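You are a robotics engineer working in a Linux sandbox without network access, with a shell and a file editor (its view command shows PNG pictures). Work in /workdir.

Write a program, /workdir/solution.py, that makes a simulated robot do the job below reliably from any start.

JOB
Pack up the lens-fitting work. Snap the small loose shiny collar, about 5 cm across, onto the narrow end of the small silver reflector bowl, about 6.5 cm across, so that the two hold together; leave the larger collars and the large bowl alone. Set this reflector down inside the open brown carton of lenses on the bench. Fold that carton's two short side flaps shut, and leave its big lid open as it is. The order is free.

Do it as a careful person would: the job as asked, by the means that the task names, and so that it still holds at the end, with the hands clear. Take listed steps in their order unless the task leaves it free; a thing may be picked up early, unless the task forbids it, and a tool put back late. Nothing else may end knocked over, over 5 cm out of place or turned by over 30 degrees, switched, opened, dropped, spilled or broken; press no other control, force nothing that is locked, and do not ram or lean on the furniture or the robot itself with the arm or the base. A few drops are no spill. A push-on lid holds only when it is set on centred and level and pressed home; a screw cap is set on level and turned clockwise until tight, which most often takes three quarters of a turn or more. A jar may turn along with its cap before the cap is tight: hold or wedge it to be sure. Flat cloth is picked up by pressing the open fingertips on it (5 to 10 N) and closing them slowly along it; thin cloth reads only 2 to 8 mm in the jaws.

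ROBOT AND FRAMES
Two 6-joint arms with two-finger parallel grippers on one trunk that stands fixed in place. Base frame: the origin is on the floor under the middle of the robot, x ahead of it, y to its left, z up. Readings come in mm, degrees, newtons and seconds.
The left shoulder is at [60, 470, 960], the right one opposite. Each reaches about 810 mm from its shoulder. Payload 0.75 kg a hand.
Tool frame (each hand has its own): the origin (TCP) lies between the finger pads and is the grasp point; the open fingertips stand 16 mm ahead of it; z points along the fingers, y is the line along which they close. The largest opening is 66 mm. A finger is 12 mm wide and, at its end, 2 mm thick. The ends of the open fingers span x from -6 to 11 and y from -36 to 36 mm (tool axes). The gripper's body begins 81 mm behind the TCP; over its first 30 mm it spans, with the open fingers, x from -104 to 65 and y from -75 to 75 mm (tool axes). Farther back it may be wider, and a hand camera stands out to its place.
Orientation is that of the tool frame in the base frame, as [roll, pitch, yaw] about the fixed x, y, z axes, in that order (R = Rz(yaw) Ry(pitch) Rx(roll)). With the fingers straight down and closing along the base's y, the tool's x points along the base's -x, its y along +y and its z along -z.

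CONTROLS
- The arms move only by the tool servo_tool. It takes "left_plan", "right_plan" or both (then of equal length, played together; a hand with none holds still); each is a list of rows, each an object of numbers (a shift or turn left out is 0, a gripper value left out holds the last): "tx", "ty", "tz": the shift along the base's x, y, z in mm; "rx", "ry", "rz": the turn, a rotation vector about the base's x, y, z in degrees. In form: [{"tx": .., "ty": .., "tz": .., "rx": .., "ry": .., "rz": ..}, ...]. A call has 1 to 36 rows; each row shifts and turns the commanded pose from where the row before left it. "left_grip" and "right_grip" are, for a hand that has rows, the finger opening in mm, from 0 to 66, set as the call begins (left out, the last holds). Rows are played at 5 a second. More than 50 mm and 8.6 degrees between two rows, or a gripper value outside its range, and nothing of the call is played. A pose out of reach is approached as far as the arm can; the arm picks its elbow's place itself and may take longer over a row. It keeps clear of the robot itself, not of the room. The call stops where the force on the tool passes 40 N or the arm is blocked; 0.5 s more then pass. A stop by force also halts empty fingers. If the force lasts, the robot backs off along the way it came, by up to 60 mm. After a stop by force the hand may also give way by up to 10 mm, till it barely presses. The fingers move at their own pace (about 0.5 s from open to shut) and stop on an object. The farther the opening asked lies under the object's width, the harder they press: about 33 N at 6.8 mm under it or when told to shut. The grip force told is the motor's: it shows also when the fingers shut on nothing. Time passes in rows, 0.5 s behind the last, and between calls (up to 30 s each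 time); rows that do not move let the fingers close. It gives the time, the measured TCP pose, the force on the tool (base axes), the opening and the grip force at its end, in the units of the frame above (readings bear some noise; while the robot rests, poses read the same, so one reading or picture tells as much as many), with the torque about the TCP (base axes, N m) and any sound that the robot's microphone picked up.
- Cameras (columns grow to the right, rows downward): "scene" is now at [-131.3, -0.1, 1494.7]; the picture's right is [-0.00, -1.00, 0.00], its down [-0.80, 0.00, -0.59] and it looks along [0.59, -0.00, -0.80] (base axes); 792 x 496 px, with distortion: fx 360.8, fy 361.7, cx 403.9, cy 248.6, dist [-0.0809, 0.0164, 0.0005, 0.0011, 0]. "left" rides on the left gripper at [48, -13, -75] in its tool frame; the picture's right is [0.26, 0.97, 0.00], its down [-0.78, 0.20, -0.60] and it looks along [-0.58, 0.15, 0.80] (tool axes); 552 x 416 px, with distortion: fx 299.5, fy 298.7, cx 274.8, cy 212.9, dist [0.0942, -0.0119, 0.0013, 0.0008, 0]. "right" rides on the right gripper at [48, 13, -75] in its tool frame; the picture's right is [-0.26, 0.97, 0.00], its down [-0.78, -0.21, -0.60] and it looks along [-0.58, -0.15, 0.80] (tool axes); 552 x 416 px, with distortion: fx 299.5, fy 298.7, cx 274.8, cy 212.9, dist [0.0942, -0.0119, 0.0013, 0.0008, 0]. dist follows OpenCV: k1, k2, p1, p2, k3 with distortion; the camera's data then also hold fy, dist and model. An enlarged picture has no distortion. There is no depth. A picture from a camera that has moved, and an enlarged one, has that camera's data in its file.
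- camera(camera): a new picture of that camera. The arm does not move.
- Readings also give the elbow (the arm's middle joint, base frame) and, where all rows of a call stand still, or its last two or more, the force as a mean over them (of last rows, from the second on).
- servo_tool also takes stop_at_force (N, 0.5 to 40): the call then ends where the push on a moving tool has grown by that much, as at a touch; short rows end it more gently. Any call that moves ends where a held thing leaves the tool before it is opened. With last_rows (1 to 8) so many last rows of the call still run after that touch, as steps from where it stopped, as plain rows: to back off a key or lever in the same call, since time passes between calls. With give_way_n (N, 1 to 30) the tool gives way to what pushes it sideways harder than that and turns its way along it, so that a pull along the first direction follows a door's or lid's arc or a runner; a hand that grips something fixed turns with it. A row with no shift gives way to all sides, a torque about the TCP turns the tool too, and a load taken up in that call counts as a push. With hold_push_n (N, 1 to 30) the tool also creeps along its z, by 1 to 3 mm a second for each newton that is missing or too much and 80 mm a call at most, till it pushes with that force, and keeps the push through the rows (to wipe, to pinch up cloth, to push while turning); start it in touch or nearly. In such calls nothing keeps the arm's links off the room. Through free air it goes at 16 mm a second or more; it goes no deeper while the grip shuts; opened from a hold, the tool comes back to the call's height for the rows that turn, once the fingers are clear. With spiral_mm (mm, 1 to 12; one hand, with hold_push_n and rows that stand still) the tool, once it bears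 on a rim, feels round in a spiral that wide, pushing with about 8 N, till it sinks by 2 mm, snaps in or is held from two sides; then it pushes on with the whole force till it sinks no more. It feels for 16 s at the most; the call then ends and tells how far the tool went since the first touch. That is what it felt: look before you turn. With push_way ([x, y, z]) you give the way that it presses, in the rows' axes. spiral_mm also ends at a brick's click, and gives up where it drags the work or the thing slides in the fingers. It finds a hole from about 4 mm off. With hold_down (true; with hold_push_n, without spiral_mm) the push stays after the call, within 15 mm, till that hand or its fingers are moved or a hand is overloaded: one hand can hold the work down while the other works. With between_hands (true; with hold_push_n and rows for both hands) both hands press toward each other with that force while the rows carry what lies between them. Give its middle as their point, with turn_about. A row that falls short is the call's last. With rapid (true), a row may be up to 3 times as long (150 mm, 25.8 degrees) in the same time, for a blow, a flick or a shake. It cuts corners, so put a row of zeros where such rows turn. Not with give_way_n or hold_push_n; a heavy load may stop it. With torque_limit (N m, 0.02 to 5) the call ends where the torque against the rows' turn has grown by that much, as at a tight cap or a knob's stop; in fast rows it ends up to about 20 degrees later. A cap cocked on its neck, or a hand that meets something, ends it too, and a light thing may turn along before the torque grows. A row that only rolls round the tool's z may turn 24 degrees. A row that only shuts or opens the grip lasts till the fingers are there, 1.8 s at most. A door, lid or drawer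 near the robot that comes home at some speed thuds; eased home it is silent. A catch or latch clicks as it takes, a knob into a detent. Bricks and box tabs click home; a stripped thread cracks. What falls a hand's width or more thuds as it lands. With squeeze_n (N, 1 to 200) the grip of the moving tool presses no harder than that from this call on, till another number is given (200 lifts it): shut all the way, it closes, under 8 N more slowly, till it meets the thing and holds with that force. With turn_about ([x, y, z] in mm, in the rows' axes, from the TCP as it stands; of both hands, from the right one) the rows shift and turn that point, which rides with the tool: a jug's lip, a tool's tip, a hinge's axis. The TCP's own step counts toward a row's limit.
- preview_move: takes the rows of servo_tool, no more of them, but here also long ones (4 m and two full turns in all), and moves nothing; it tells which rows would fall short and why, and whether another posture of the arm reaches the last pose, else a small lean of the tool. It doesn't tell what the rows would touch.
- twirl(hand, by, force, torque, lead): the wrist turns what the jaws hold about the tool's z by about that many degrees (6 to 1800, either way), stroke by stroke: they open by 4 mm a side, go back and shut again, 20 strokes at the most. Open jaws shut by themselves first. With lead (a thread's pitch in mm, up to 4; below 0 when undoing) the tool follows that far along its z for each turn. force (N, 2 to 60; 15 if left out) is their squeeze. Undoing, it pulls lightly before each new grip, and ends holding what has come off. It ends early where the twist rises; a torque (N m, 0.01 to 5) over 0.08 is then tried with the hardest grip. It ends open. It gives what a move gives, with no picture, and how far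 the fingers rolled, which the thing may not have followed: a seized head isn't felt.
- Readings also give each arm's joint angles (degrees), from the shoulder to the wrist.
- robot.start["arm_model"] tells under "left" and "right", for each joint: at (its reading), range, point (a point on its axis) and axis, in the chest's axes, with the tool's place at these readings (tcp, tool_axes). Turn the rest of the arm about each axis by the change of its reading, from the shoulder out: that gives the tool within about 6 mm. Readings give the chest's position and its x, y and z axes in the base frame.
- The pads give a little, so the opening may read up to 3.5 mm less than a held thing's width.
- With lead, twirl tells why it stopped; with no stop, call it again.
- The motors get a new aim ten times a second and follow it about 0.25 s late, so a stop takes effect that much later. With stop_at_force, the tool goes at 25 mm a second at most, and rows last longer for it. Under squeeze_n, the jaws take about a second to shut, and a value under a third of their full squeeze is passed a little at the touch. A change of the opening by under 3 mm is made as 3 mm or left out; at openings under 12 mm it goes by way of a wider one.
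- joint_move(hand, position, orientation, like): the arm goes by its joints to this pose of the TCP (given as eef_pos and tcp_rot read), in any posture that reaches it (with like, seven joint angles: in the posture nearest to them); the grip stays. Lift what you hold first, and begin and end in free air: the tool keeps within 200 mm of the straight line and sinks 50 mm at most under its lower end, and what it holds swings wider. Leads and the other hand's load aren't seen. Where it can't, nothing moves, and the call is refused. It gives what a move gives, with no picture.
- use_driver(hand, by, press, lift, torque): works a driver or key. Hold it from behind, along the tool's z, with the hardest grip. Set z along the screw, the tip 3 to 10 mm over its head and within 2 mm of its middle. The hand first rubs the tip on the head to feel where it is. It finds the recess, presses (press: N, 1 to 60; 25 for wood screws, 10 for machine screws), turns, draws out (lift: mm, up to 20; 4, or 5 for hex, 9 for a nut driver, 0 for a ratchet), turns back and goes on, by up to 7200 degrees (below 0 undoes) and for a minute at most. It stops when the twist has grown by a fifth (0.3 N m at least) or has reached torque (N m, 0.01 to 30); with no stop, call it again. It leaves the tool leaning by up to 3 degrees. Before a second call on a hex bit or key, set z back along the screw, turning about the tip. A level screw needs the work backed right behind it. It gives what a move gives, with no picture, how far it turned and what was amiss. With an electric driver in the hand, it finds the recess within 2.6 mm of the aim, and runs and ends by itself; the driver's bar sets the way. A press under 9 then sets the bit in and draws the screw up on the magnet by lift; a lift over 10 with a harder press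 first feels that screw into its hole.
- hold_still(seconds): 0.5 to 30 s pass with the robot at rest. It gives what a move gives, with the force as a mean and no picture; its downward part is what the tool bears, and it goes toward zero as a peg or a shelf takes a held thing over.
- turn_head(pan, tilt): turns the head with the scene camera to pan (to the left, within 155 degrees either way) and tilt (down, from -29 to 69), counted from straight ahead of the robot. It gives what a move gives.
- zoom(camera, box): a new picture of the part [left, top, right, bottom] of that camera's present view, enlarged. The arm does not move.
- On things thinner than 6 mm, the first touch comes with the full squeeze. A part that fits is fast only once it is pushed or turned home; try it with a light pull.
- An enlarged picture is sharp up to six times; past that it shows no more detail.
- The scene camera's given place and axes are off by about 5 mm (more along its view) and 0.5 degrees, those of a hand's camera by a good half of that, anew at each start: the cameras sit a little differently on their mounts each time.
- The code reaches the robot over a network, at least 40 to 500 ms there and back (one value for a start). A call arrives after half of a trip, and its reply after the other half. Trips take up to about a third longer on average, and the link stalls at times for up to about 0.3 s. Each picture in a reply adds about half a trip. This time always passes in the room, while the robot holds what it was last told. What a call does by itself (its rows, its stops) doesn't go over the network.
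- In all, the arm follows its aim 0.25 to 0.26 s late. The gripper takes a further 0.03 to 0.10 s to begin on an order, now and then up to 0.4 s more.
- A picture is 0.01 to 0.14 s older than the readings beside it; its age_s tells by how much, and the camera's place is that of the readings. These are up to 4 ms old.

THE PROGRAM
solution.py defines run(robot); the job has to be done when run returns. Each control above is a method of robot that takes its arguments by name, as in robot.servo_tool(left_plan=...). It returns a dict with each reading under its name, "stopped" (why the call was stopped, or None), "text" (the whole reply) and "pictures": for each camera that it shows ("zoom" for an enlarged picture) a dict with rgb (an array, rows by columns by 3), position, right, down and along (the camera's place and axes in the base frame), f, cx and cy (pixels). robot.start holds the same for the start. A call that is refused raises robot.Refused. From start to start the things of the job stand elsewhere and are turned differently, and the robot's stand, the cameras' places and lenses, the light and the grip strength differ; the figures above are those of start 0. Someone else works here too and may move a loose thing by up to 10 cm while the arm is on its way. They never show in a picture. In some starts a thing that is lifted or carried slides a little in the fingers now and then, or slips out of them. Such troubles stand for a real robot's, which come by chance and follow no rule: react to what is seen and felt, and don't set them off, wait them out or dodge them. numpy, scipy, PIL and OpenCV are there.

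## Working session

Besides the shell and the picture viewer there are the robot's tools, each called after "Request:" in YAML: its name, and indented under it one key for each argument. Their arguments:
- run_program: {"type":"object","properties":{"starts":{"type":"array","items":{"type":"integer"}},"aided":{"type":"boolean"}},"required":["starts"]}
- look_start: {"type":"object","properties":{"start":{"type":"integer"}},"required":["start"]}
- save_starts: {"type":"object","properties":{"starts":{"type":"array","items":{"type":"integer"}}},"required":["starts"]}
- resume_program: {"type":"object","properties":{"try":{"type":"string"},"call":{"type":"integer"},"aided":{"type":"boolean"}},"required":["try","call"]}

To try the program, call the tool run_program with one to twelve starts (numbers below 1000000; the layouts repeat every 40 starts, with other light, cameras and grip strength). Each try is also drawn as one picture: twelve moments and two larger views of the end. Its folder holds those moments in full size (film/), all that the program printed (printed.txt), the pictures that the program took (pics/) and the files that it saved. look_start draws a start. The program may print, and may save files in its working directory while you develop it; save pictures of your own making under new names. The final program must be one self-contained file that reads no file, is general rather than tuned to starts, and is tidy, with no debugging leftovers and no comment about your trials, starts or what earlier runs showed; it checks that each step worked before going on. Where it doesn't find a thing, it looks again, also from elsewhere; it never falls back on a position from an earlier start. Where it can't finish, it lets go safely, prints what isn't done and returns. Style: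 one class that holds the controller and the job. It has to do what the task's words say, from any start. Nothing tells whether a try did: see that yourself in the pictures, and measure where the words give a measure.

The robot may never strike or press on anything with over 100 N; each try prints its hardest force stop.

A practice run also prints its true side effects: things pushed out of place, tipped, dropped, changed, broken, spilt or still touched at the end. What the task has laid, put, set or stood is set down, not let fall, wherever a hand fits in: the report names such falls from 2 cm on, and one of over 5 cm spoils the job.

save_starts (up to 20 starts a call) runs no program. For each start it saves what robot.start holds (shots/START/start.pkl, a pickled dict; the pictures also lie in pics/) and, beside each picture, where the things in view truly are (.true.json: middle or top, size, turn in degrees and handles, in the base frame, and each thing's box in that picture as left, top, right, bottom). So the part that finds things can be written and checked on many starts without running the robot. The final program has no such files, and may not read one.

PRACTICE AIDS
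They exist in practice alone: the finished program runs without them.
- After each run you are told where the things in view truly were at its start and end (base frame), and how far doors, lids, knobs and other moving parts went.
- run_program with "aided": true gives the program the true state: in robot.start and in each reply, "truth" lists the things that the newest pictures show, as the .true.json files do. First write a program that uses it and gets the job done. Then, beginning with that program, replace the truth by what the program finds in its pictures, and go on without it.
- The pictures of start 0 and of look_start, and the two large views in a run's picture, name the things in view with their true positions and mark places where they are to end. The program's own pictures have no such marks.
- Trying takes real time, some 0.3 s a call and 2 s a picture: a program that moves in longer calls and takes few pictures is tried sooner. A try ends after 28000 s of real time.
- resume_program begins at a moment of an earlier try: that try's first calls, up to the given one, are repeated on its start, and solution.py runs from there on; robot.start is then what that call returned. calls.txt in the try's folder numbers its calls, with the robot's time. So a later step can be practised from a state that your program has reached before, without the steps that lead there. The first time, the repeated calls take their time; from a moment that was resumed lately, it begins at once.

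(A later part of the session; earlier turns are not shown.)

```bash
cd /workdir && wc -l vis.py job.py dev.py && cat vis.py
```

```text
  221 vis.py
  563 job.py
   49 dev.py
  833 total
import numpy as np
from scipy.ndimage import gaussian_filter, map_coordinates, maximum_filter
from scipy.spatial.transform import Rotation as Rot

UP = np.array([0.0, 0.0, 1.0])
LEVEL = Rot.identity()

# Round parts, measured from their foot. A ring is (radius, height, offset of a rolled edge's outline,
# +1 where it gets brighter outward); the body is a stack of discs (radius, height) that hide what lies behind.
BOWL = dict(name='bowl',
            rings=[(23.1, 24.1, -1.6, 1), (34.8, 1.7, 0, -1), (32.7, 2.0, 0, 1)],
            body=[(32, 6), (30.5, 12), (28, 18), (25.5, 24)])
COLLAR = dict(name='collar',
              rings=[(25.85, 13.2, -0.85, 1), (7.8, 27.5, 0, 1)],
              body=[(26.7, 0), (26.7, 6), (26.7, 13), (16.5, 17), (14, 22), (11.5, 27)])
SEAT = 25.5
REFLECTOR = dict(name='reflector',
                 rings=[(r, z + SEAT, t, s) for r, z, t, s in COLLAR['rings']] + BOWL['rings'][1:],
                 body=BOWL['body'] + [(r, z + SEAT) for r, z in COLLAR['body']])
CLIP_RADIUS, CLIP_WIDTH, CLIP_TOP = 28.3, 6.0, 32.5
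FINGER_OUTLINE = np.array([(10.4, 37.6, 6), (8.5, 33, 16), (-1.6, 33, 16), (-5.6, 34, 6)])
BENCH, RIM, HALF_DEPTH, HINGE, FLAP = 760.0, 881.5, 83.0, 150.0, 88.0
FLAP_OPEN = 195.0


def unit(vectors):
    return vectors / np.linalg.norm(vectors, axis=-1, keepdims=True)


def yawed(degrees):
    return Rot.from_euler('z', degrees, degrees=True)


def project(pic, points):
    rays = points - pic['position']
    depth = rays @ pic['along']
    return pic['cx'] + pic['f'] * (rays @ pic['right']) / depth, pic['cy'] + pic['f'] * (rays @ pic['down']) / depth


def sample(pic, image, points):
    col, row = project(pic, points)
    return map_coordinates(image, [row, col], order=1, cval=np.nan)


def grey(pic):
    return pic['rgb'].mean(2)


def brownness(pic):
    rgb = pic['rgb'] + 6.0
    return 200 * np.clip((rgb[..., 0] - rgb[..., 2]) / (rgb[..., 0] + rgb[..., 2]), 0.05, 0.3)


def blurred(pic, image, point, mm):
    return gaussian_filter(image, max(0.6, mm * pic['f'] / np.linalg.norm(point - pic['position'])))


def discs(shape, foot, rot):
    return [(foot + rot.apply([0, 0, z]), r) for r, z in shape['body']]


def in_sight(points, eye, cover):
    clear = np.ones(len(points), bool)
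    for centre, radius in cover:
        share = (centre[2] - points[:, 2]) / (eye[2] - points[:, 2])
        clear &= (share < 0) | (np.linalg.norm(points + share[:, None] * (eye - points) - centre, axis=1) > radius)
    return clear


def ring_edges(shape, foot, rot, eye, cover=(), count=72):
    """Visible edge points of a round part, the direction in which each gets brighter, and its ring's number."""
    angle = np.arange(count) * 2 * np.pi / count
    radial = np.c_[np.cos(angle), np.sin(angle), np.zeros(count)]
    local_eye = rot.inv().apply(eye - foot)
    edges = []
    for number, (radius, height, offset, sign) in enumerate(shape['rings']):
        points = radius * radial + height * UP
        normals = unit(np.cross(np.cross(UP, radial), local_eye - points))
        points += offset * normals
        seen = in_sight(points, local_eye, [(z * UP, r) for r, z in shape['body'] if z > height + 2])
        points = foot + rot.apply(points)
        seen &= in_sight(points, eye, cover)
        edges.append((points[seen], sign * rot.apply(normals)[seen], np.full(seen.sum(), number)))
    return [np.concatenate(part) for part in zip(*edges)]


def line_edges(lines, foot, rot, eye, spacing):
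    """Edge points along straight lines; the normals point to the left of each line, as the eye sees it."""
    edges = []
    for number, (start, end) in enumerate(lines):
        start, end = foot + rot.apply(start), foot + rot.apply(end)
        points = np.linspace(start, end, int(np.linalg.norm(end - start) / spacing) + 4)[1:-1]
        edges.append((points, unit(np.cross(eye - points, end - start)), np.full(len(points), number)))
    return [np.concatenate(part) for part in zip(*edges)]


def flap_lines(side, angle):
    """The three free edges of a side flap, anticlockwise round it as seen from above."""
    reach = FLAP * np.array([0, -side * np.cos(np.radians(angle)), np.sin(np.radians(angle))])
    corners = np.array([(78, side * HINGE, 0), (66, side * HINGE, 0) + reach,
                        (-66, side * HINGE, 0) + reach, (-74, side * HINGE, 0)])
    corners = corners if reach[1] > 0 else corners[::-1]
    return list(zip(corners, corners[1:]))


def carton_lines(flaps):
    """Where the carton's brown ends, about the middle of its rim, with the brown on each line's left."""
    lid = np.array([-55, 0, -71])
    far_right, far_left, near_left, near_right = (
        np.array([u * HALF_DEPTH, v * (HINGE + 1), 0]) for u, v in ((1, -1), (1, 1), (-1, 1), (-1, -1)))
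    lines = [(far_right, far_left), (near_left, near_left + lid), (near_right + lid, near_right),
             (near_right * [1, 0.4, 1], near_left * [1, 0.4, 1])]
    for side, rim in ((1, (far_left, near_left)), (-1, (near_right, far_right))):
        lines += flap_lines(side, flaps[side]) if flaps[side] > 90 else [rim]
    return lines


def contrast(pic, image, edges, shifts, width, limit):
    """How well the edges match the picture when moved by each of the shifts."""
    points, normals, numbers = edges
    scores = []
    for number in np.unique(numbers):
        at, step = points[numbers == number] + shifts[:, None], width * normals[numbers == number]
        rise = sample(pic, image, at + step) - sample(pic, image, at - step)
        scores.append(np.nan_to_num(np.clip(rise / limit, -1, 1)).mean(1))
    return np.mean(scores, 0) + np.min(scores, 0)


def refine(pic, image, edges_at, foot, rot, freedom, windows):
    """Fit a pose to the picture's edges. freedom is the doubt in x, y, z (mm) and about them (degrees).
    Also gives the share of the edge points that found their edge, for each ring or line."""
    weight = 1 / np.r_[freedom[:3], np.radians(freedom[3:])] ** 2
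    moved = np.zeros(6)
    for window in windows:
        points, normals, numbers = edges_at(foot, rot)
        offsets = np.linspace(-window, window, 41)
        profile = sample(pic, blurred(pic, image, foot, window / 8), points[:, None] + offsets[:, None] * normals[:, None])
        rise = np.nan_to_num(profile[:, 4:] - profile[:, :-4])
        best = (rise * np.exp(-(offsets[2:-2] / window) ** 2)).argmax(1)
        found = (rise.max(1) > 2.5) & (best > 0) & (best < 36)
        gap = offsets[2 + best]
        rows = np.c_[normals, np.cross(points - foot, normals)]
        change = np.zeros(6)
        for spread in (window, window / 2, window / 4, window / 6, window / 6):
            trust = found / (1 + ((gap - rows @ change) / spread) ** 2) / (window / 3) ** 2
            change = np.linalg.solve((rows.T * trust) @ rows + np.diag(weight), (rows.T * trust) @ gap - weight * moved)
        moved += change
        foot, rot = foot + change[:3], Rot.from_rotvec(change[3:]) * rot
    good = found & (np.abs(gap - rows @ change) < window / 3)
    return foot, rot, np.array([good[numbers == number].mean() for number in np.unique(numbers)])


def grid(*axes):
    return np.stack(np.meshgrid(*axes, indexing='ij'), -1)


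def candidates(pic, shape, centre, span, heights=(0,), rot=LEVEL, cover=(), count=3):
    """The likeliest places of a round part within the span (x, y) of the centre."""
    shifts = grid(np.arange(-span[0], span[0] + 1, 1.5), np.arange(-span[1], span[1] + 1, 1.5), heights)
    edges = ring_edges(shape, centre, rot, pic['position'], cover, 28)
    image = np.log(blurred(pic, grey(pic), centre, 0.8) + 10)
    score = contrast(pic, image, edges, shifts.reshape(-1, 3), 1.4, 0.3).reshape(shifts.shape[:3])
    peaks = score == maximum_filter(score, (15, 15, 9))
    return centre + shifts[peaks][np.argsort(-score[peaks])[:count]]


def fit_part(pic, shape, foot, rot, freedom, cover=()):
    foot, rot, match = refine(pic, grey(pic), lambda f, r: ring_edges(shape, f, r, pic['position'], cover),
                              foot, rot, freedom, (3, 2.5, 2, 1.5, 1.2, 1, 1))
    return foot, rot, min(match.mean(), match.min() + 0.25)


def clip_heading(pic, foot, rot):
    """The direction of the line through the bowl's two clips."""
    angle = np.radians(np.arange(0, 360, 1.0))
    heights = np.linspace(CLIP_TOP - 9, CLIP_TOP - 0.5, 14)
    wall = np.c_[CLIP_RADIUS * np.cos(angle), CLIP_RADIUS * np.sin(angle), 0 * angle] + heights[:, None, None] * UP
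    image = np.log(blurred(pic, grey(pic), foot, 0.2) + 15)
    strip = sample(pic, image, foot + rot.apply(wall.reshape(-1, 3)).reshape(wall.shape))
    rise = np.nan_to_num(np.roll(strip, -1, 1) - np.roll(strip, 1, 1))
    side = maximum_filter(np.abs(np.clip(rise, -0.12, 0.12).mean(0)), 3, mode='wrap')
    half = round(np.degrees(CLIP_WIDTH / 2 / CLIP_RADIUS))
    score = np.sqrt(np.roll(side, half) * np.roll(side, -half))
    return float(np.argmax(score[:180] + score[180:]))


def fit_carton(pic, flaps, guess=None):
    """The middle of the carton's rim, its turn, and how well it matches."""
    image, lines, eye = brownness(pic), carton_lines(flaps), pic['position']
    if guess is None:
        centre = eye + pic['along'] * (RIM - eye[2]) / pic['along'][2]
        shifts = grid(np.arange(-300, 301, 10), np.arange(-400, 401, 10), [0]).reshape(-1, 3)
        soft, best = blurred(pic, image, centre, 5), -np.inf
        for yaw in range(-40, 41, 4):
            score = contrast(pic, soft, line_edges(lines, centre, yawed(yaw), eye, 30), shifts, 10, 25)
            if score.max() > best:
                best, guess = score.max(), (centre + shifts[score.argmax()], yawed(yaw))
    foot, rot, match = refine(pic, image, lambda f, r: line_edges(lines, f, r, eye, 6), *guess,
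                              (50, 50, 0.01, 0.01, 0.01, 20), (25, 18, 12, 8, 6))
    return foot, rot, match.mean()


def flap_angle(pic, carton, side):
    angles = np.arange(0, 205, 5)
    image = np.log(blurred(pic, grey(pic), carton[0], 1.0) + 10)
    scores = []
    for angle in angles:
        points, normals, numbers = line_edges(flap_lines(side, angle), *carton, pic['position'], 4)
        rise = np.max([np.abs(sample(pic, image, points + (k + 2) * normals) - sample(pic, image, points + (k - 2) * normals))
                       for k in (-2, 0, 2)], 0)
        scores.append(np.nan_to_num(np.minimum(rise, 0.15)).mean())
    return float(angles[np.argmax(scores)])


def mount_error(pic, pos, rot):
    """How far the open fingertips seem to lie from their place, in the picture of their hand's camera."""
    outlines = (FINGER_OUTLINE[::-1], FINGER_OUTLINE * [1, -1, 1])
    lines = [line for outline in outlines for line in zip(outline, outline[1:])]
    seen, _, match = refine(pic, np.minimum(grey(pic), 90), lambda f, r: line_edges(lines, f, r, pic['position'], 1),
                            pos, rot, (4, 4, 4, 0.01, 0.01, 0.01), (7, 5, 3, 2, 1))
    return seen - pos, match.mean()
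```

```bash
cd /workdir && cat job.py
```

```text
SHOULDER = {'left': np.array([60.0, 470.0, 960.0]), 'right': np.array([60.0, -470.0, 960.0])}
SIDE = {'left': 1, 'right': -1}
UPPER_ARM, FOREARM, WRIST_TO_TCP = 306.0, 300.0, 200.0
JOINT_PLAY = np.radians([1.9, 0.6])     # what friction swallows when shoulder or elbow reverse
FINGERTIP = np.array([3.0, 0.0, 16.0])  # tool frame
PAD = np.array([3.0, 0.0, 9.0])
OPEN = 66.0
GRIP = {'bowl': (23.0, 10), 'collar': (10.0, 35), 'reflector': (SEAT + 8, 25)}  # pad height, squeeze
HAND_SHAPE = np.vstack(
    [[(x * half, y * (31 + thick), z) for x in (-1, 0, 1) for y in (-1, 1)]
     for z, half, thick in zip(np.linspace(16, -44, 7), np.linspace(7, 27, 7), np.linspace(3, 27, 7))]
    + [grid([-34, 0, 34], [-75, -50, 0, 50, 75], [-81, -111]).reshape(-1, 3)]
    + [[(x, y, z) for x, z in ((54, -62), (65, -73), (-92, -97), (-104, -125)) for y in (-23, 23)]])


def tool(heading, lean=0.0):
    """Fingers down, leaning toward the heading, with the hand's camera on the underside."""
    return Rot.from_euler('ZY', [heading, 180 - lean], degrees=True)


def heading_of(rot):
    across = rot.apply([0, 1, 0])
    return np.degrees(np.arctan2(-across[0], across[1]))


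def bearing(hand, point):
    return np.degrees(np.arctan2(*(point - SHOULDER[hand])[1::-1]))


def off_line(heading, line):
    return (heading - line + 90) % 180 - 90


def posture(hand, pos, rot):
    """The upper arm's lift and the elbow's bend, the elbow's place and the wrist's, for a pose of the tool."""
    wrist = pos - rot.apply([0, 0, WRIST_TO_TCP])
    reach = wrist - SHOULDER[hand]
    span = min(np.linalg.norm(reach), UPPER_ARM + FOREARM - 1)
    lift = (np.arctan2(reach[2], np.hypot(*reach[:2]))
            + np.arccos((UPPER_ARM ** 2 + span ** 2 - FOREARM ** 2) / (2 * UPPER_ARM * span)))
    bend = -np.arccos((span ** 2 - UPPER_ARM ** 2 - FOREARM ** 2) / (2 * UPPER_ARM * FOREARM))
    elbow = SHOULDER[hand] + UPPER_ARM * (unit(reach * [1, 1, 0]) * np.cos(lift) + UP * np.sin(lift))
    return np.array([lift, bend]), elbow, wrist


def comfort(hand, pos, rot):
    """Positive where the arm is neither stretched nor cramped and its wrist is well bent."""
    _, elbow, wrist = posture(hand, pos, rot)
    span = np.linalg.norm(wrist - SHOULDER[hand])
    wrist_bend = np.degrees(np.arccos(unit(wrist - elbow) @ rot.apply(UP)))
    twist = abs((heading_of(rot) - bearing(hand, wrist) + 180) % 360 - 180)
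    return min(575 - span, span - 240, 2 * (wrist_bend - 22), 2 * (135 - twist))


class Setback(Exception):
    """A step did not work out."""


class Packer:
    """Fits the collar to the bowl with the left hand. The carton's opening is beyond that hand's reach,
    so it stands the reflector on the shut left flap, and the right hand takes it from there."""

    def __init__(self, robot):
        self.robot = robot
        self.state = robot.start
        self.slack = {hand: np.zeros(2) for hand in SIDE}
        self.skew = {hand: LEVEL for hand in SIDE}        # true orientation = skew * reading
        self.shift = {hand: np.zeros(3) for hand in SIDE}  # true position = reading + shift
        self.lens = {hand: self.mounted(hand, robot.start['pictures'][hand]) for hand in SIDE}
        self.calibrated = set()
        self.head_shift = np.zeros(3)
        self.carton = None
        self.flaps = {1: FLAP_OPEN, -1: FLAP_OPEN}
        self.places = {}
        self.held = {}
        self.snapped = False

    # ---- moving

    def reading(self, hand):
        return (np.array(self.state[hand + '_eef_pos'], float),
                Rot.from_euler('xyz', self.state[hand + '_tcp_rot'], degrees=True))

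    def pose(self, hand):
        pos, rot = self.reading(hand)
        return pos + self.shift[hand], self.skew[hand] * rot

    def play(self, hand, shift, turn=(0, 0, 0), pace=30.0, rest=1, **options):
        count = min(int(max(np.linalg.norm(shift) / pace, np.linalg.norm(turn) / 7)) + 1, 36 - rest)
        row = dict(zip(('tx', 'ty', 'tz', 'rx', 'ry', 'rz'), (np.r_[shift, turn] / count).tolist()))
        self.state = self.robot.servo_tool(**{hand + '_plan': [row] * count + [{'tx': 0.0}] * rest}, **options)
        self.snapped |= 'snap' in str(self.state.get('heard'))
        if hand in self.held and self.state[hand + '_opening'] < 35:
            raise Setback('the %s slipped out of the %s hand' % (self.held.pop(hand)[0]['name'], hand))

    def step(self, hand, pos, rot, pace=30.0):
        """One straight move, with the play of the joints that have to reverse added to it."""
        pos, rot = pos - self.shift[hand], self.skew[hand].inv() * rot
        here, now = self.reading(hand)
        goal, elbow, wrist = posture(hand, pos, rot)
        need = goal - posture(hand, here, now)[0]
        extra = (np.sign(need) * JOINT_PLAY / 2 - self.slack[hand]) * np.minimum(np.abs(need) / np.radians(0.15), 1)
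        axis = unit(np.cross(wrist - SHOULDER[hand], UP))
        shift = pos - here + np.cross(axis, extra[0] * (pos - SHOULDER[hand]) + extra[1] * (pos - elbow))
        self.play(hand, shift, (Rot.from_rotvec(axis * extra.sum()) * rot * now.inv()).as_rotvec(degrees=True), pace)
        missed = goal - posture(hand, *self.reading(hand))[0]
        self.slack[hand] = np.clip(self.slack[hand] + extra + missed, -JOINT_PLAY / 2, JOINT_PLAY / 2)
        if self.state['stopped']:
            self.slack[hand][:] = 0

    def move(self, hand, pos, rot, within=2.5, pace=30.0):
        for _ in range(5):
            self.step(hand, pos, rot, pace)
            here, now = self.pose(hand)
            miss = max(np.linalg.norm(here - pos), 2 * np.degrees((now * rot.inv()).magnitude()))
            if miss < within:
                return
        if miss > within + 12:
            raise Setback('the %s hand could not get to where it was sent' % hand)

    def rise(self, hand, height, pace=15.0):
        here, now = self.pose(hand)
        if here[2] < height - 5:
            self.move(hand, np.r_[here[:2], height], now, 10, pace)

    def travel(self, hand, pos, rot, height, within=2.5):
        """Up to the height, or higher if the carton is in the way, across, and down to the pose."""
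        here, now = self.pose(hand)
        turn = (heading_of(rot) - heading_of(now) + 180) % 360 - 180
        spin = heading_of(rot) - heading_of(now)
        middle = yawed(spin / 2 - turn / 2) * Rot.from_rotvec((rot * now.inv()).as_rotvec() / 2) * now
        height = max(height, pos[2])
        legs = [(np.r_[here[:2] + share * (pos - here)[:2], 0], between)
                for share, between in ((0, now), (0.25, now), (0.5, middle), (0.75, rot), (1, rot))]
        while self.carton and height < 980 and min(
                self.clearance(at + height * UP, between, hand) for at, between in legs[1:-1]) < 25:
            height += 20
        self.rise(hand, height)
        if abs(spin) > 120:
            self.step(hand, legs[2][0] + max(height, self.pose(hand)[0][2]) * UP, middle)
        if height > pos[2] + 8:
            self.move(hand, np.r_[pos[:2], height], rot, 8)
        self.move(hand, pos, rot, within, 20)

    def touch_down(self, hand, depth):
        """Lower the hand till it no longer follows, which friction cannot fake as it does a force."""
        start, idle = self.pose(hand)[0], 0
        for count in range(int(depth / 2) + 4):
            before = self.pose(hand)[0]
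            self.play(hand, np.r_[0.5 * (start - before)[:2], -3], pace=1.6, rest=0)
            here = self.pose(hand)[0]
            idle = idle + 1 if before[2] - here[2] < 1 else 0
            if idle >= (1 if start[2] - here[2] > 4 else 3) or self.state['stopped']:
                return True
            if start[2] - here[2] > depth:
                break
        return False

    def fingers(self, hand, opening, squeeze=200):
        self.play(hand, np.zeros(3), rest=6, squeeze_n=squeeze, **{hand + '_grip': float(opening)})
        return self.state[hand + '_opening']

    def release(self, hand, opening=OPEN):
        self.held.pop(hand, None)
        self.fingers(hand, opening)

    def park(self, hand):
        self.rise(hand, 980, 25)
        self.travel(hand, np.array([240, 420.0 * SIDE[hand], 1080]), tool(0), 0, 25)

    def at(self, u, v, z):
        """A point given along the carton's depth and length."""
        return self.carton[0] * [1, 1, 0] + self.carton[1].apply([u, v, z])

    def clearance(self, pos, rot, hand=None):
        """The least distance of the hand, and of what it holds, from the carton."""
        points = HAND_SHAPE
        if hand in self.held:
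            _, foot, lie = self.held[hand]
            points = np.vstack([points, foot + lie.apply(grid([-25, 25], [-25, 25], [0]).reshape(-1, 3))])
        u, v, z = self.carton[1].inv().apply(pos + rot.apply(points) - self.carton[0]).T
        inside = np.min([HALF_DEPTH - 2 - np.abs(u), HINGE - FLAP - v, HINGE - 2 + v], 0)
        outside = np.max([u - HALF_DEPTH, -u - HALF_DEPTH + 0.8 * np.minimum(z, 0), np.abs(v) - HINGE], 0)
        aside = np.maximum(inside, outside)
        return np.where(aside > 0, np.hypot(aside, np.maximum(z, 0)), z).min()

    def plan_grip(self, hand, shape, foot, leans=range(0, 46, 5), line=None, spread=45):
        """The best heading and lean for the hand at a part, within the spread of a line; None if none will do."""
        best, choice = -np.inf, None
        others = [place for name, place in self.places.items() if name != shape['name']]
        for lean in leans:
            for heading in bearing(hand, foot) + np.arange(-120, 121, 4):
                rot = tool(heading, lean)
                pos = self.grip_point(shape, foot, rot)
                off = 0 if line is None else abs(off_line(heading, line))
                low = pos + rot.apply(HAND_SHAPE)
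                low = low[low[:, 2] < BENCH + 45]
                room = min([self.clearance(pos, rot) - 15, comfort(hand, pos, rot), comfort(hand, pos + 40 * UP, rot)]
                           + [np.linalg.norm((low - place)[:, :2], axis=1).min(initial=200) - 40 for place in others])
                score = min(room, 15) - lean - 0.2 * off - 0.05 * abs(heading - bearing(hand, foot))
                if room > 0 and off <= spread and score > best:
                    best, choice = score, (heading, lean)
        return choice

    @staticmethod
    def grip_point(shape, foot, rot):
        return foot + GRIP[shape['name']][0] * UP - rot.apply(PAD)

    # ---- seeing

    def mounted(self, hand, pic):
        """A hand camera's data in its tool's frame."""
        pos, rot = self.reading(hand)
        axes = {key: rot.inv().apply(pic[key]) for key in ('right', 'down', 'along')}
        return dict(pic, position=rot.inv().apply(pic['position'] - pos), **axes)

    def camera(self, name):
        """A camera's data, corrected by all that has been learnt about its place."""
        if name == 'scene':
            return dict(self.head, position=self.head['position'] + self.head_shift)
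        lens, (pos, rot) = self.lens[name], self.pose(name)
        axes = {key: rot.apply(lens[key]) for key in ('right', 'down', 'along')}
        return dict(lens, position=pos + rot.apply(lens['position']), **axes)

    def picture(self, name, centre, radius):
        """An undistorted picture of what lies within the radius of a point."""
        camera = self.camera(name)
        size = np.array(camera['rgb'].shape[1::-1])
        half = size * np.clip(radius * camera['f'] / abs((centre - camera['position']) @ camera['along']) / size[1], 0.04, 0.5)
        middle = np.clip(project(camera, centre), half, size - half)
        zoom = self.robot.zoom(camera=name, box=[int(edge) for edge in (*(middle - half), *(middle + half))])['pictures']['zoom']
        return dict(camera, **{key: zoom[key] for key in ('rgb', 'f', 'cx', 'cy')})

    def turn_head(self, pan, tilt):
        self.state = self.robot.turn_head(pan=pan, tilt=tilt)
        self.head = self.robot.camera(camera='scene')['pictures']['scene']

    def find_carton(self):
        """Locate the carton and read its flaps, with both hands parked."""
        for aim in ((8, 50), (-15, 45), (30, 45), (8, 35)):
            if self.carton is None:
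                self.turn_head(*aim)
                rough = fit_carton(self.picture('scene', self.head['position'] + self.head['along'], 10), self.flaps)[:2]
            else:
                rough = self.carton
            pic = self.picture('scene', rough[0] - 20 * UP, 190)
            rough = fit_carton(pic, self.flaps, rough)[:2]
            flaps = {side: flap_angle(pic, rough, side) for side in (1, -1)}
            middle, rot, match = fit_carton(pic, flaps, rough)
            if match > 0.6:
                self.carton, self.flaps = (middle, rot), flaps
                return
            self.carton = None
        raise Setback('the carton was not found')

    def spot(self, shape, centre, span):
        """A part's place as the head sees it, within the span of the centre, or None."""
        pic = self.picture('scene', centre, max(span) + 30)
        rough = [fit_part(pic, shape, foot, LEVEL, (5, 5, 0.01, 0.01, 0.01, 0.01))
                 for foot in candidates(pic, shape, centre, span, count=5)]
        for foot, _, match in sorted(rough, key=lambda fit: -fit[2])[:2]:
            close = self.picture('scene', foot + 15 * UP, 50)
            foot, _, match = fit_part(close, shape, foot, LEVEL, (5, 5, 0.01, 0.01, 0.01, 0.01))
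            if match > 0.6:
                self.clips = clip_heading(close, foot, LEVEL) if shape is BOWL else getattr(self, 'clips', None)
                return foot
        return None

    def survey(self, shape):
        """Find a part on the bench: with the head, and failing that with the left hand's camera."""
        for u, v in ((60, 360), (200, 100), (60, 640)):
            foot = self.spot(shape, self.at(u, v, BENCH), (220, 220))
            if foot is not None:
                self.places[shape['name']] = foot
                return foot
        raise Setback('the %s was not found' % shape['name'])

    def calibrate(self, hand):
        """Correct the place of a hand's camera by its view of the open fingertips."""
        if hand not in self.calibrated and self.state[hand + '_opening'] > OPEN - 0.5:
            pos, rot = self.pose(hand)
            error, match = mount_error(self.picture(hand, pos + rot.apply(FINGERTIP), 40), pos, rot)
            if match > 0.8:
                self.lens[hand]['position'] = self.lens[hand]['position'] - rot.inv().apply(error)
                self.calibrated.add(hand)

    def cover(self, hand):
        """Discs that hide the view of a hand's camera: its fingers and what they hold."""
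        pos, rot = self.pose(hand)
        half = self.state[hand + '_opening'] / 2
        cover = [(pos + rot.apply([2, side * (half + radius / 2), z]), radius)
                 for side in (1, -1) for z, radius in ((14, 6), (7, 8), (0, 10), (-10, 14), (-20, 17))]
        if hand in self.held:
            shape, foot, lie = self.held[hand]
            cover += [(centre, radius + 1.5) for centre, radius in discs(shape, pos + rot.apply(foot), rot * lie)]
        return cover

    def look(self, hand, shape, foot, level=True):
        """Locate a standing part with a hand's camera. As the part's height is known and it stands level,
        this also tells how the hand truly lies."""
        self.calibrate(hand)
        for span in (30, 130):
            pic, cover = self.picture(hand, foot + 15 * UP, span + 28), self.cover(hand)
            freedom = (10, 10, 15) + ((6, 6, 0.01) if level else (0.01, 0.01, 0.01))
            seen, lie, match = max((fit_part(pic, shape, guess, LEVEL, freedom, cover) for guess in
                                    candidates(pic, shape, foot, (span, span), (-10, 0, 10), cover=cover if span < 50 else ())),
                                   key=lambda fit: fit[2])
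            self.note('look', hand, shape, pic, seen, lie, match)
            if match > 0.55:
                if shape is BOWL:
                    self.seen_clips = clip_heading(pic, seen, lie)
                pos = self.pose(hand)[0]
                seen = pos + lie.inv().apply(seen - pos)
                self.skew[hand] = lie.inv() * self.skew[hand]
                self.shift[hand] = self.shift[hand] + (foot[2] - seen[2]) * UP
                self.places[shape['name']] = np.r_[seen[:2], foot[2]]
                return self.places[shape['name']]
        raise Setback('the %s is not where it was seen' % shape['name'])

    def see_held(self, hand, pic):
        """Measure anew how a part lies in the fingers; gives its foot and its turn."""
        shape, foot, lie = self.held[hand]
        pos, rot = self.pose(hand)
        foot, lie, match = fit_part(pic, shape, pos + rot.apply(foot), rot * lie, (3, 3, 3, 5, 5, 0.01))
        self.note('held', hand, shape, pic, foot, lie, match)
        if match < 0.5:
            raise Setback('the %s does not lie right in the fingers' % shape['name'])
        self.held[hand] = shape, rot.inv().apply(foot - pos), rot.inv() * lie
        return foot, lie

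    # ---- handling

    def approach(self, hand, shape, foot, rot, level=True):
        """Hover over a part and locate it, following it if it has been moved."""
        for _ in range(4):
            self.travel(hand, self.grip_point(shape, foot, rot) + 42 * UP, rot, foot[2] + 95, 4)
            seen = self.look(hand, shape, foot, level)
            moved, foot = np.linalg.norm(seen - foot), seen
            if moved > 35:
                raise Setback('the %s has been moved' % shape['name'])
            if moved < 8 and np.degrees((self.pose(hand)[1] * rot.inv()).magnitude()) < 3:
                break
        return foot

    def pick(self, hand, shape, foot, rot, level=True):
        if self.state[hand + '_opening'] < OPEN - 1:
            self.release(hand)
        foot = self.approach(hand, shape, foot, rot, level)
        goal = self.grip_point(shape, foot, rot)
        self.move(hand, goal + 22 * UP, rot, 2.5, 10)
        foot = self.look(hand, shape, foot, level)
        goal = self.grip_point(shape, foot, rot)
        if np.linalg.norm((goal - self.pose(hand)[0])[:2]) > 15:
            raise Setback('the %s has been moved' % shape['name'])
        self.move(hand, goal + 14 * UP, rot, 2.5, 8)
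        self.move(hand, goal, rot, 2, 6)
        if not 44 < self.fingers(hand, 0, GRIP[shape['name']][1]) < 63:
            self.release(hand)
            raise Setback('the fingers missed the %s' % shape['name'])
        pos, now = self.pose(hand)
        self.held[hand] = shape, now.inv().apply(foot - pos) * [1, 0, 1], now.inv()
        del self.places[shape['name']]

    def carry(self, hand, foot, heading, height, within=2.5):
        """Bring what the hand holds upright to a place, its foot passing at the height."""
        _, offset, lie = self.held[hand]
        rot = Rot.align_vectors([UP], [lie.apply(UP)])[0]
        rot = yawed(heading - heading_of(rot)) * rot
        pos = foot - rot.apply(offset)
        self.travel(hand, pos, rot, height + pos[2] - foot[2], within)

    def set_down(self, hand, foot, heading, height, depth=20, opening=OPEN):
        shape = self.held[hand][0]
        self.carry(hand, foot + 10 * UP, heading, height)
        if not self.touch_down(hand, depth):
            raise Setback('nothing bore the %s where it was to stand' % shape['name'])
        pos, rot = self.pose(hand)
        self.places[shape['name']] = np.r_[(pos + rot.apply(self.held[hand][1]))[:2], foot[2]]
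        self.release(hand, opening)
        self.rise(hand, pos[2] + 45, 8)
        return self.places[shape['name']]

    def free_spot(self, near):
        """A bare piece of bench where the left hand can work upright, close to a point."""
        pic = self.picture('scene', self.at(60, 380, BENCH), 200)
        image = np.log(blurred(pic, grey(pic), near, 1.5) + 10)
        busy = np.hypot(*np.gradient(image)) * pic['f'] / np.linalg.norm(near - pic['position'])
        area = grid(np.arange(-60, 61, 3), np.arange(-60, 61, 3), [0]).reshape(-1, 3)
        area = area[np.linalg.norm(area, axis=1) < 60]
        spots = [self.at(u, v, BENCH) for u in range(-20, 141, 10) for v in range(300, 521, 10)]
        return min(spots, key=lambda spot: 2e4 * np.maximum(np.nan_to_num(sample(pic, busy, spot + area), nan=1) - 0.03, 0).mean() * 20
                   + 10 * max(-self.handiness(spot) + 30, 0) + np.linalg.norm(spot - near))

    def handiness(self, foot):
        """Positive where the left hand can work upright at any heading."""
        span = np.linalg.norm((foot - SHOULDER['left'])[:2])
        return min(520 - span, span - 330, self.carton[1].inv().apply(foot - self.carton[0])[1] - HINGE - 150)

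    def bring_near(self, shape, foot):
        """Move a part to where the left hand can work on it upright."""
        spot = self.free_spot(foot)
        clips = self.clips if shape is BOWL else None
        grip = self.plan_grip('left', shape, foot, line=clips) or self.plan_grip('left', shape, foot)
        if grip is None:
            raise Setback('the %s is out of reach' % shape['name'])
        self.pick('left', shape, foot, tool(*grip), shape is BOWL)
        offset = 0 if clips is None else off_line(grip[0], clips)
        self.clips = bearing('left', spot)
        return self.set_down('left', spot, bearing('left', spot) + offset, BENCH + 45)

    # ---- the job

    def register_head(self):
        """Let head and left hand look at the collar, to bring the head's view into the arms' frame."""
        foot = self.survey(COLLAR)
        rot = tool(*(self.plan_grip('left', COLLAR, foot) or (bearing('left', foot), 40)))
        self.travel('left', self.grip_point(COLLAR, foot, rot) + 70 * UP, rot, 960, 5)
        felt = self.look('left', COLLAR, foot)
        self.park('left')
        seen = self.spot(COLLAR, felt, (40, 40))
        if seen is None:
            raise Setback('the collar has been moved')
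        self.head_shift += felt - seen
        self.carton = self.carton[0] + felt - seen, self.carton[1]

    def fold(self, hand):
        """Lift a flap from below with the shut fingers laid flat, follow its arc and press it lightly home."""
        side = SIDE[hand]
        heading = self.carton[1].as_euler('xyz', degrees=True)[2] + (-12 if side > 0 else 90)

        def stance(angle, radius):
            rot = tool(heading, np.interp(angle, [0, 180], [40, 78]))
            tip = self.at(-38, side * (HINGE - radius * np.cos(np.radians(angle))), RIM + radius * np.sin(np.radians(angle)))
            return tip - rot.apply(FINGERTIP), rot

        self.fingers(hand, 0, 5)
        start = min(self.flaps[side] + 25, 216)
        behind, rot = stance(start, 74)
        self.travel(hand, behind - yawed(heading).apply([65 * (start > 150), 0, 0]), rot, 1000 if start < 170 else 970, 5)
        self.move(hand, behind, rot, 5, 15)
        for angle in np.linspace(start, 22, int(start / 20) + 1)[1:]:
            self.step(hand, *stance(angle, 62), 10)
        self.touch_down(hand, 35)
        self.park(hand)
        self.find_carton()
        if self.flaps[side] > 10:
            raise Setback('the %s flap is not shut' % hand)

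    def line_up(self, bowl):
        """Lower the held collar between the bowl's clips, steering by the picture of both."""
        for height in (48, 41, 37, 35, 34.5, 34.5, 34.5, 34.5, 34.5, 34.5):
            bowl, error, above = self.steer(bowl, height)
            if above < 37 and np.linalg.norm(error) < 0.5:
                return bowl
        raise Setback('the collar could not be centred over the bowl')

    def steer(self, bowl, height):
        pic = self.picture('left', bowl + 30 * UP, 45)
        foot, lie = self.see_held('left', pic)
        bowl, _, match = fit_part(pic, dict(BOWL, rings=BOWL['rings'][1:]), bowl, LEVEL, (4, 4, 0.02, 0.01, 0.01, 0.01), self.cover('left'))
        self.note('steer', 'left', BOWL, pic, bowl, LEVEL, match)
        if match < 0.5:
            raise Setback('the bowl has been moved')
        error, above = (bowl - foot)[:2], foot[2] - bowl[2]
        self.note('   err', error, above)
        if not (above < 37 and np.linalg.norm(error) < 0.5):
            pos, rot = self.pose('left')
            level = Rot.align_vectors([UP], [lie.apply(UP)])[0] if above > 44 else LEVEL
            self.step('left', bowl + min(height, max(above - 0.5, 34)) * UP + level.apply(pos - foot), level * rot, 4)
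        return bowl, error, above

    def press_home(self):
        """Push the collar straight down till it is heard to snap, then ease off."""
        start, pushed = self.pose('left')[0], 0.0
        while not self.snapped and pushed < 45:
            before = self.pose('left')[0]
            self.play('left', np.r_[0.7 * (start - before)[:2], -3], pace=1.6, rest=0)
            self.note('   press', self.pose('left')[0] - start, self.state['left_contact_force'])
            if self.state['stopped']:
                return
            pushed += 3 - (before - self.pose('left')[0])[2]
        self.play('left', max(pushed - 6, 0) * UP, pace=5)

    def assemble(self):
        bowl, collar = self.survey(BOWL), self.survey(COLLAR)
        if self.handiness(bowl) < 0:
            bowl = self.bring_near(BOWL, bowl)
        grip = self.plan_grip('left', REFLECTOR | {'name': 'bowl'}, bowl, [0], self.clips, 20)
        if grip is None:
            raise Setback('there is no room to work at the bowl')
        bowl = self.approach('left', BOWL, bowl, tool(grip[0]))
        self.note('clips', self.clips, self.seen_clips)
        heading = grip[0]
        reach = self.plan_grip('left', COLLAR, collar, [0], heading, 90)
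        self.pick('left', COLLAR, collar, tool(*reach), level=False)
        self.carry('left', bowl + yawed(heading).apply([-42, 0, 60]), heading, BENCH + 45, 4)
        bowl = self.look('left', BOWL, bowl)
        self.carry('left', bowl + 54 * UP, heading, 0)
        bowl = self.line_up(bowl)
        self.press_home()
        self.release('left')
        self.rise('left', BENCH + 90, 8)
        self.places = {'reflector': bowl}
        if not self.snapped:
            raise Setback('the collar did not snap on')

    def hand_over(self):
        """Stand the reflector on the shut left flap, turned so that both hands' fingers miss its clips."""
        foot, shelf = self.places['reflector'], self.at(-15, HINGE - FLAP + 32, RIM + 1)
        left, right = self.plan_grip('left', REFLECTOR, shelf), self.plan_grip('right', REFLECTOR, shelf)
        if not (left and right):
            raise Setback('the flap is out of reach')
        offset = off_line(left[0], right[0]) / 2
        grip = self.plan_grip('left', REFLECTOR, foot, [left[1]], self.clips + offset, 15)
        self.note('plan', left, right, offset, grip)
        self.pick('left', REFLECTOR, foot, tool(*grip))
        self.rise('left', self.pose('left')[0][2] + 20, 8)
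        self.see_held('left', self.picture('left', self.pose('left')[0], 55))
        self.set_down('left', shelf, left[0], RIM + 25)
        self.clips = left[0] - off_line(grip[0], self.clips)
        self.park('left')

    def stow(self):
        """Take the reflector off the flap with the right hand and stand it on the lenses."""
        foot = self.spot(REFLECTOR, self.at(0, HINGE - FLAP / 2, RIM + 1), (60, 50))
        if foot is None:
            raise Setback('the reflector is not on the flap')
        heading, lean = self.plan_grip('right', REFLECTOR, foot, line=self.clips, spread=50)
        rot = tool(heading, lean)
        self.travel('right', self.grip_point(REFLECTOR, foot, rot) + 50 * UP, rot, 1000, 4)
        self.shift['right'] = self.shift['right'] + foot - self.look('right', REFLECTOR, foot)
        self.pick('right', REFLECTOR, foot, rot)
        self.rise('right', self.pose('right')[0][2] + 20, 8)
        self.see_held('right', self.picture('right', self.pose('right')[0], 55))
        options = [(self.at(u, v, BENCH + 28), heading) for u in range(-20, 31, 5) for v in range(-60, -9, 10)
                   for heading in range(-40, 141, 10)]

        def merit(option):
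            rot = tool(option[1], lean)
            pos = self.grip_point(REFLECTOR, option[0], rot)
            return min(self.clearance(pos, rot, 'right'), comfort('right', pos, rot))

        spot, heading = max(options, key=merit)
        self.note('stow', self.carton[1].inv().apply(spot - self.carton[0]), heading, lean, merit((spot, heading)))
        self.set_down('right', spot + 18 * UP, heading, RIM + 25, 55, 61)
        self.park('right')

    def note(self, *args):
        pass

    def run(self):
        self.park('left')
        self.park('right')
        self.find_carton()
        self.register_head()
        self.fold('left')
        self.assemble()
        self.hand_over()
        self.stow()
        self.find_carton()
        self.fold('right')
```

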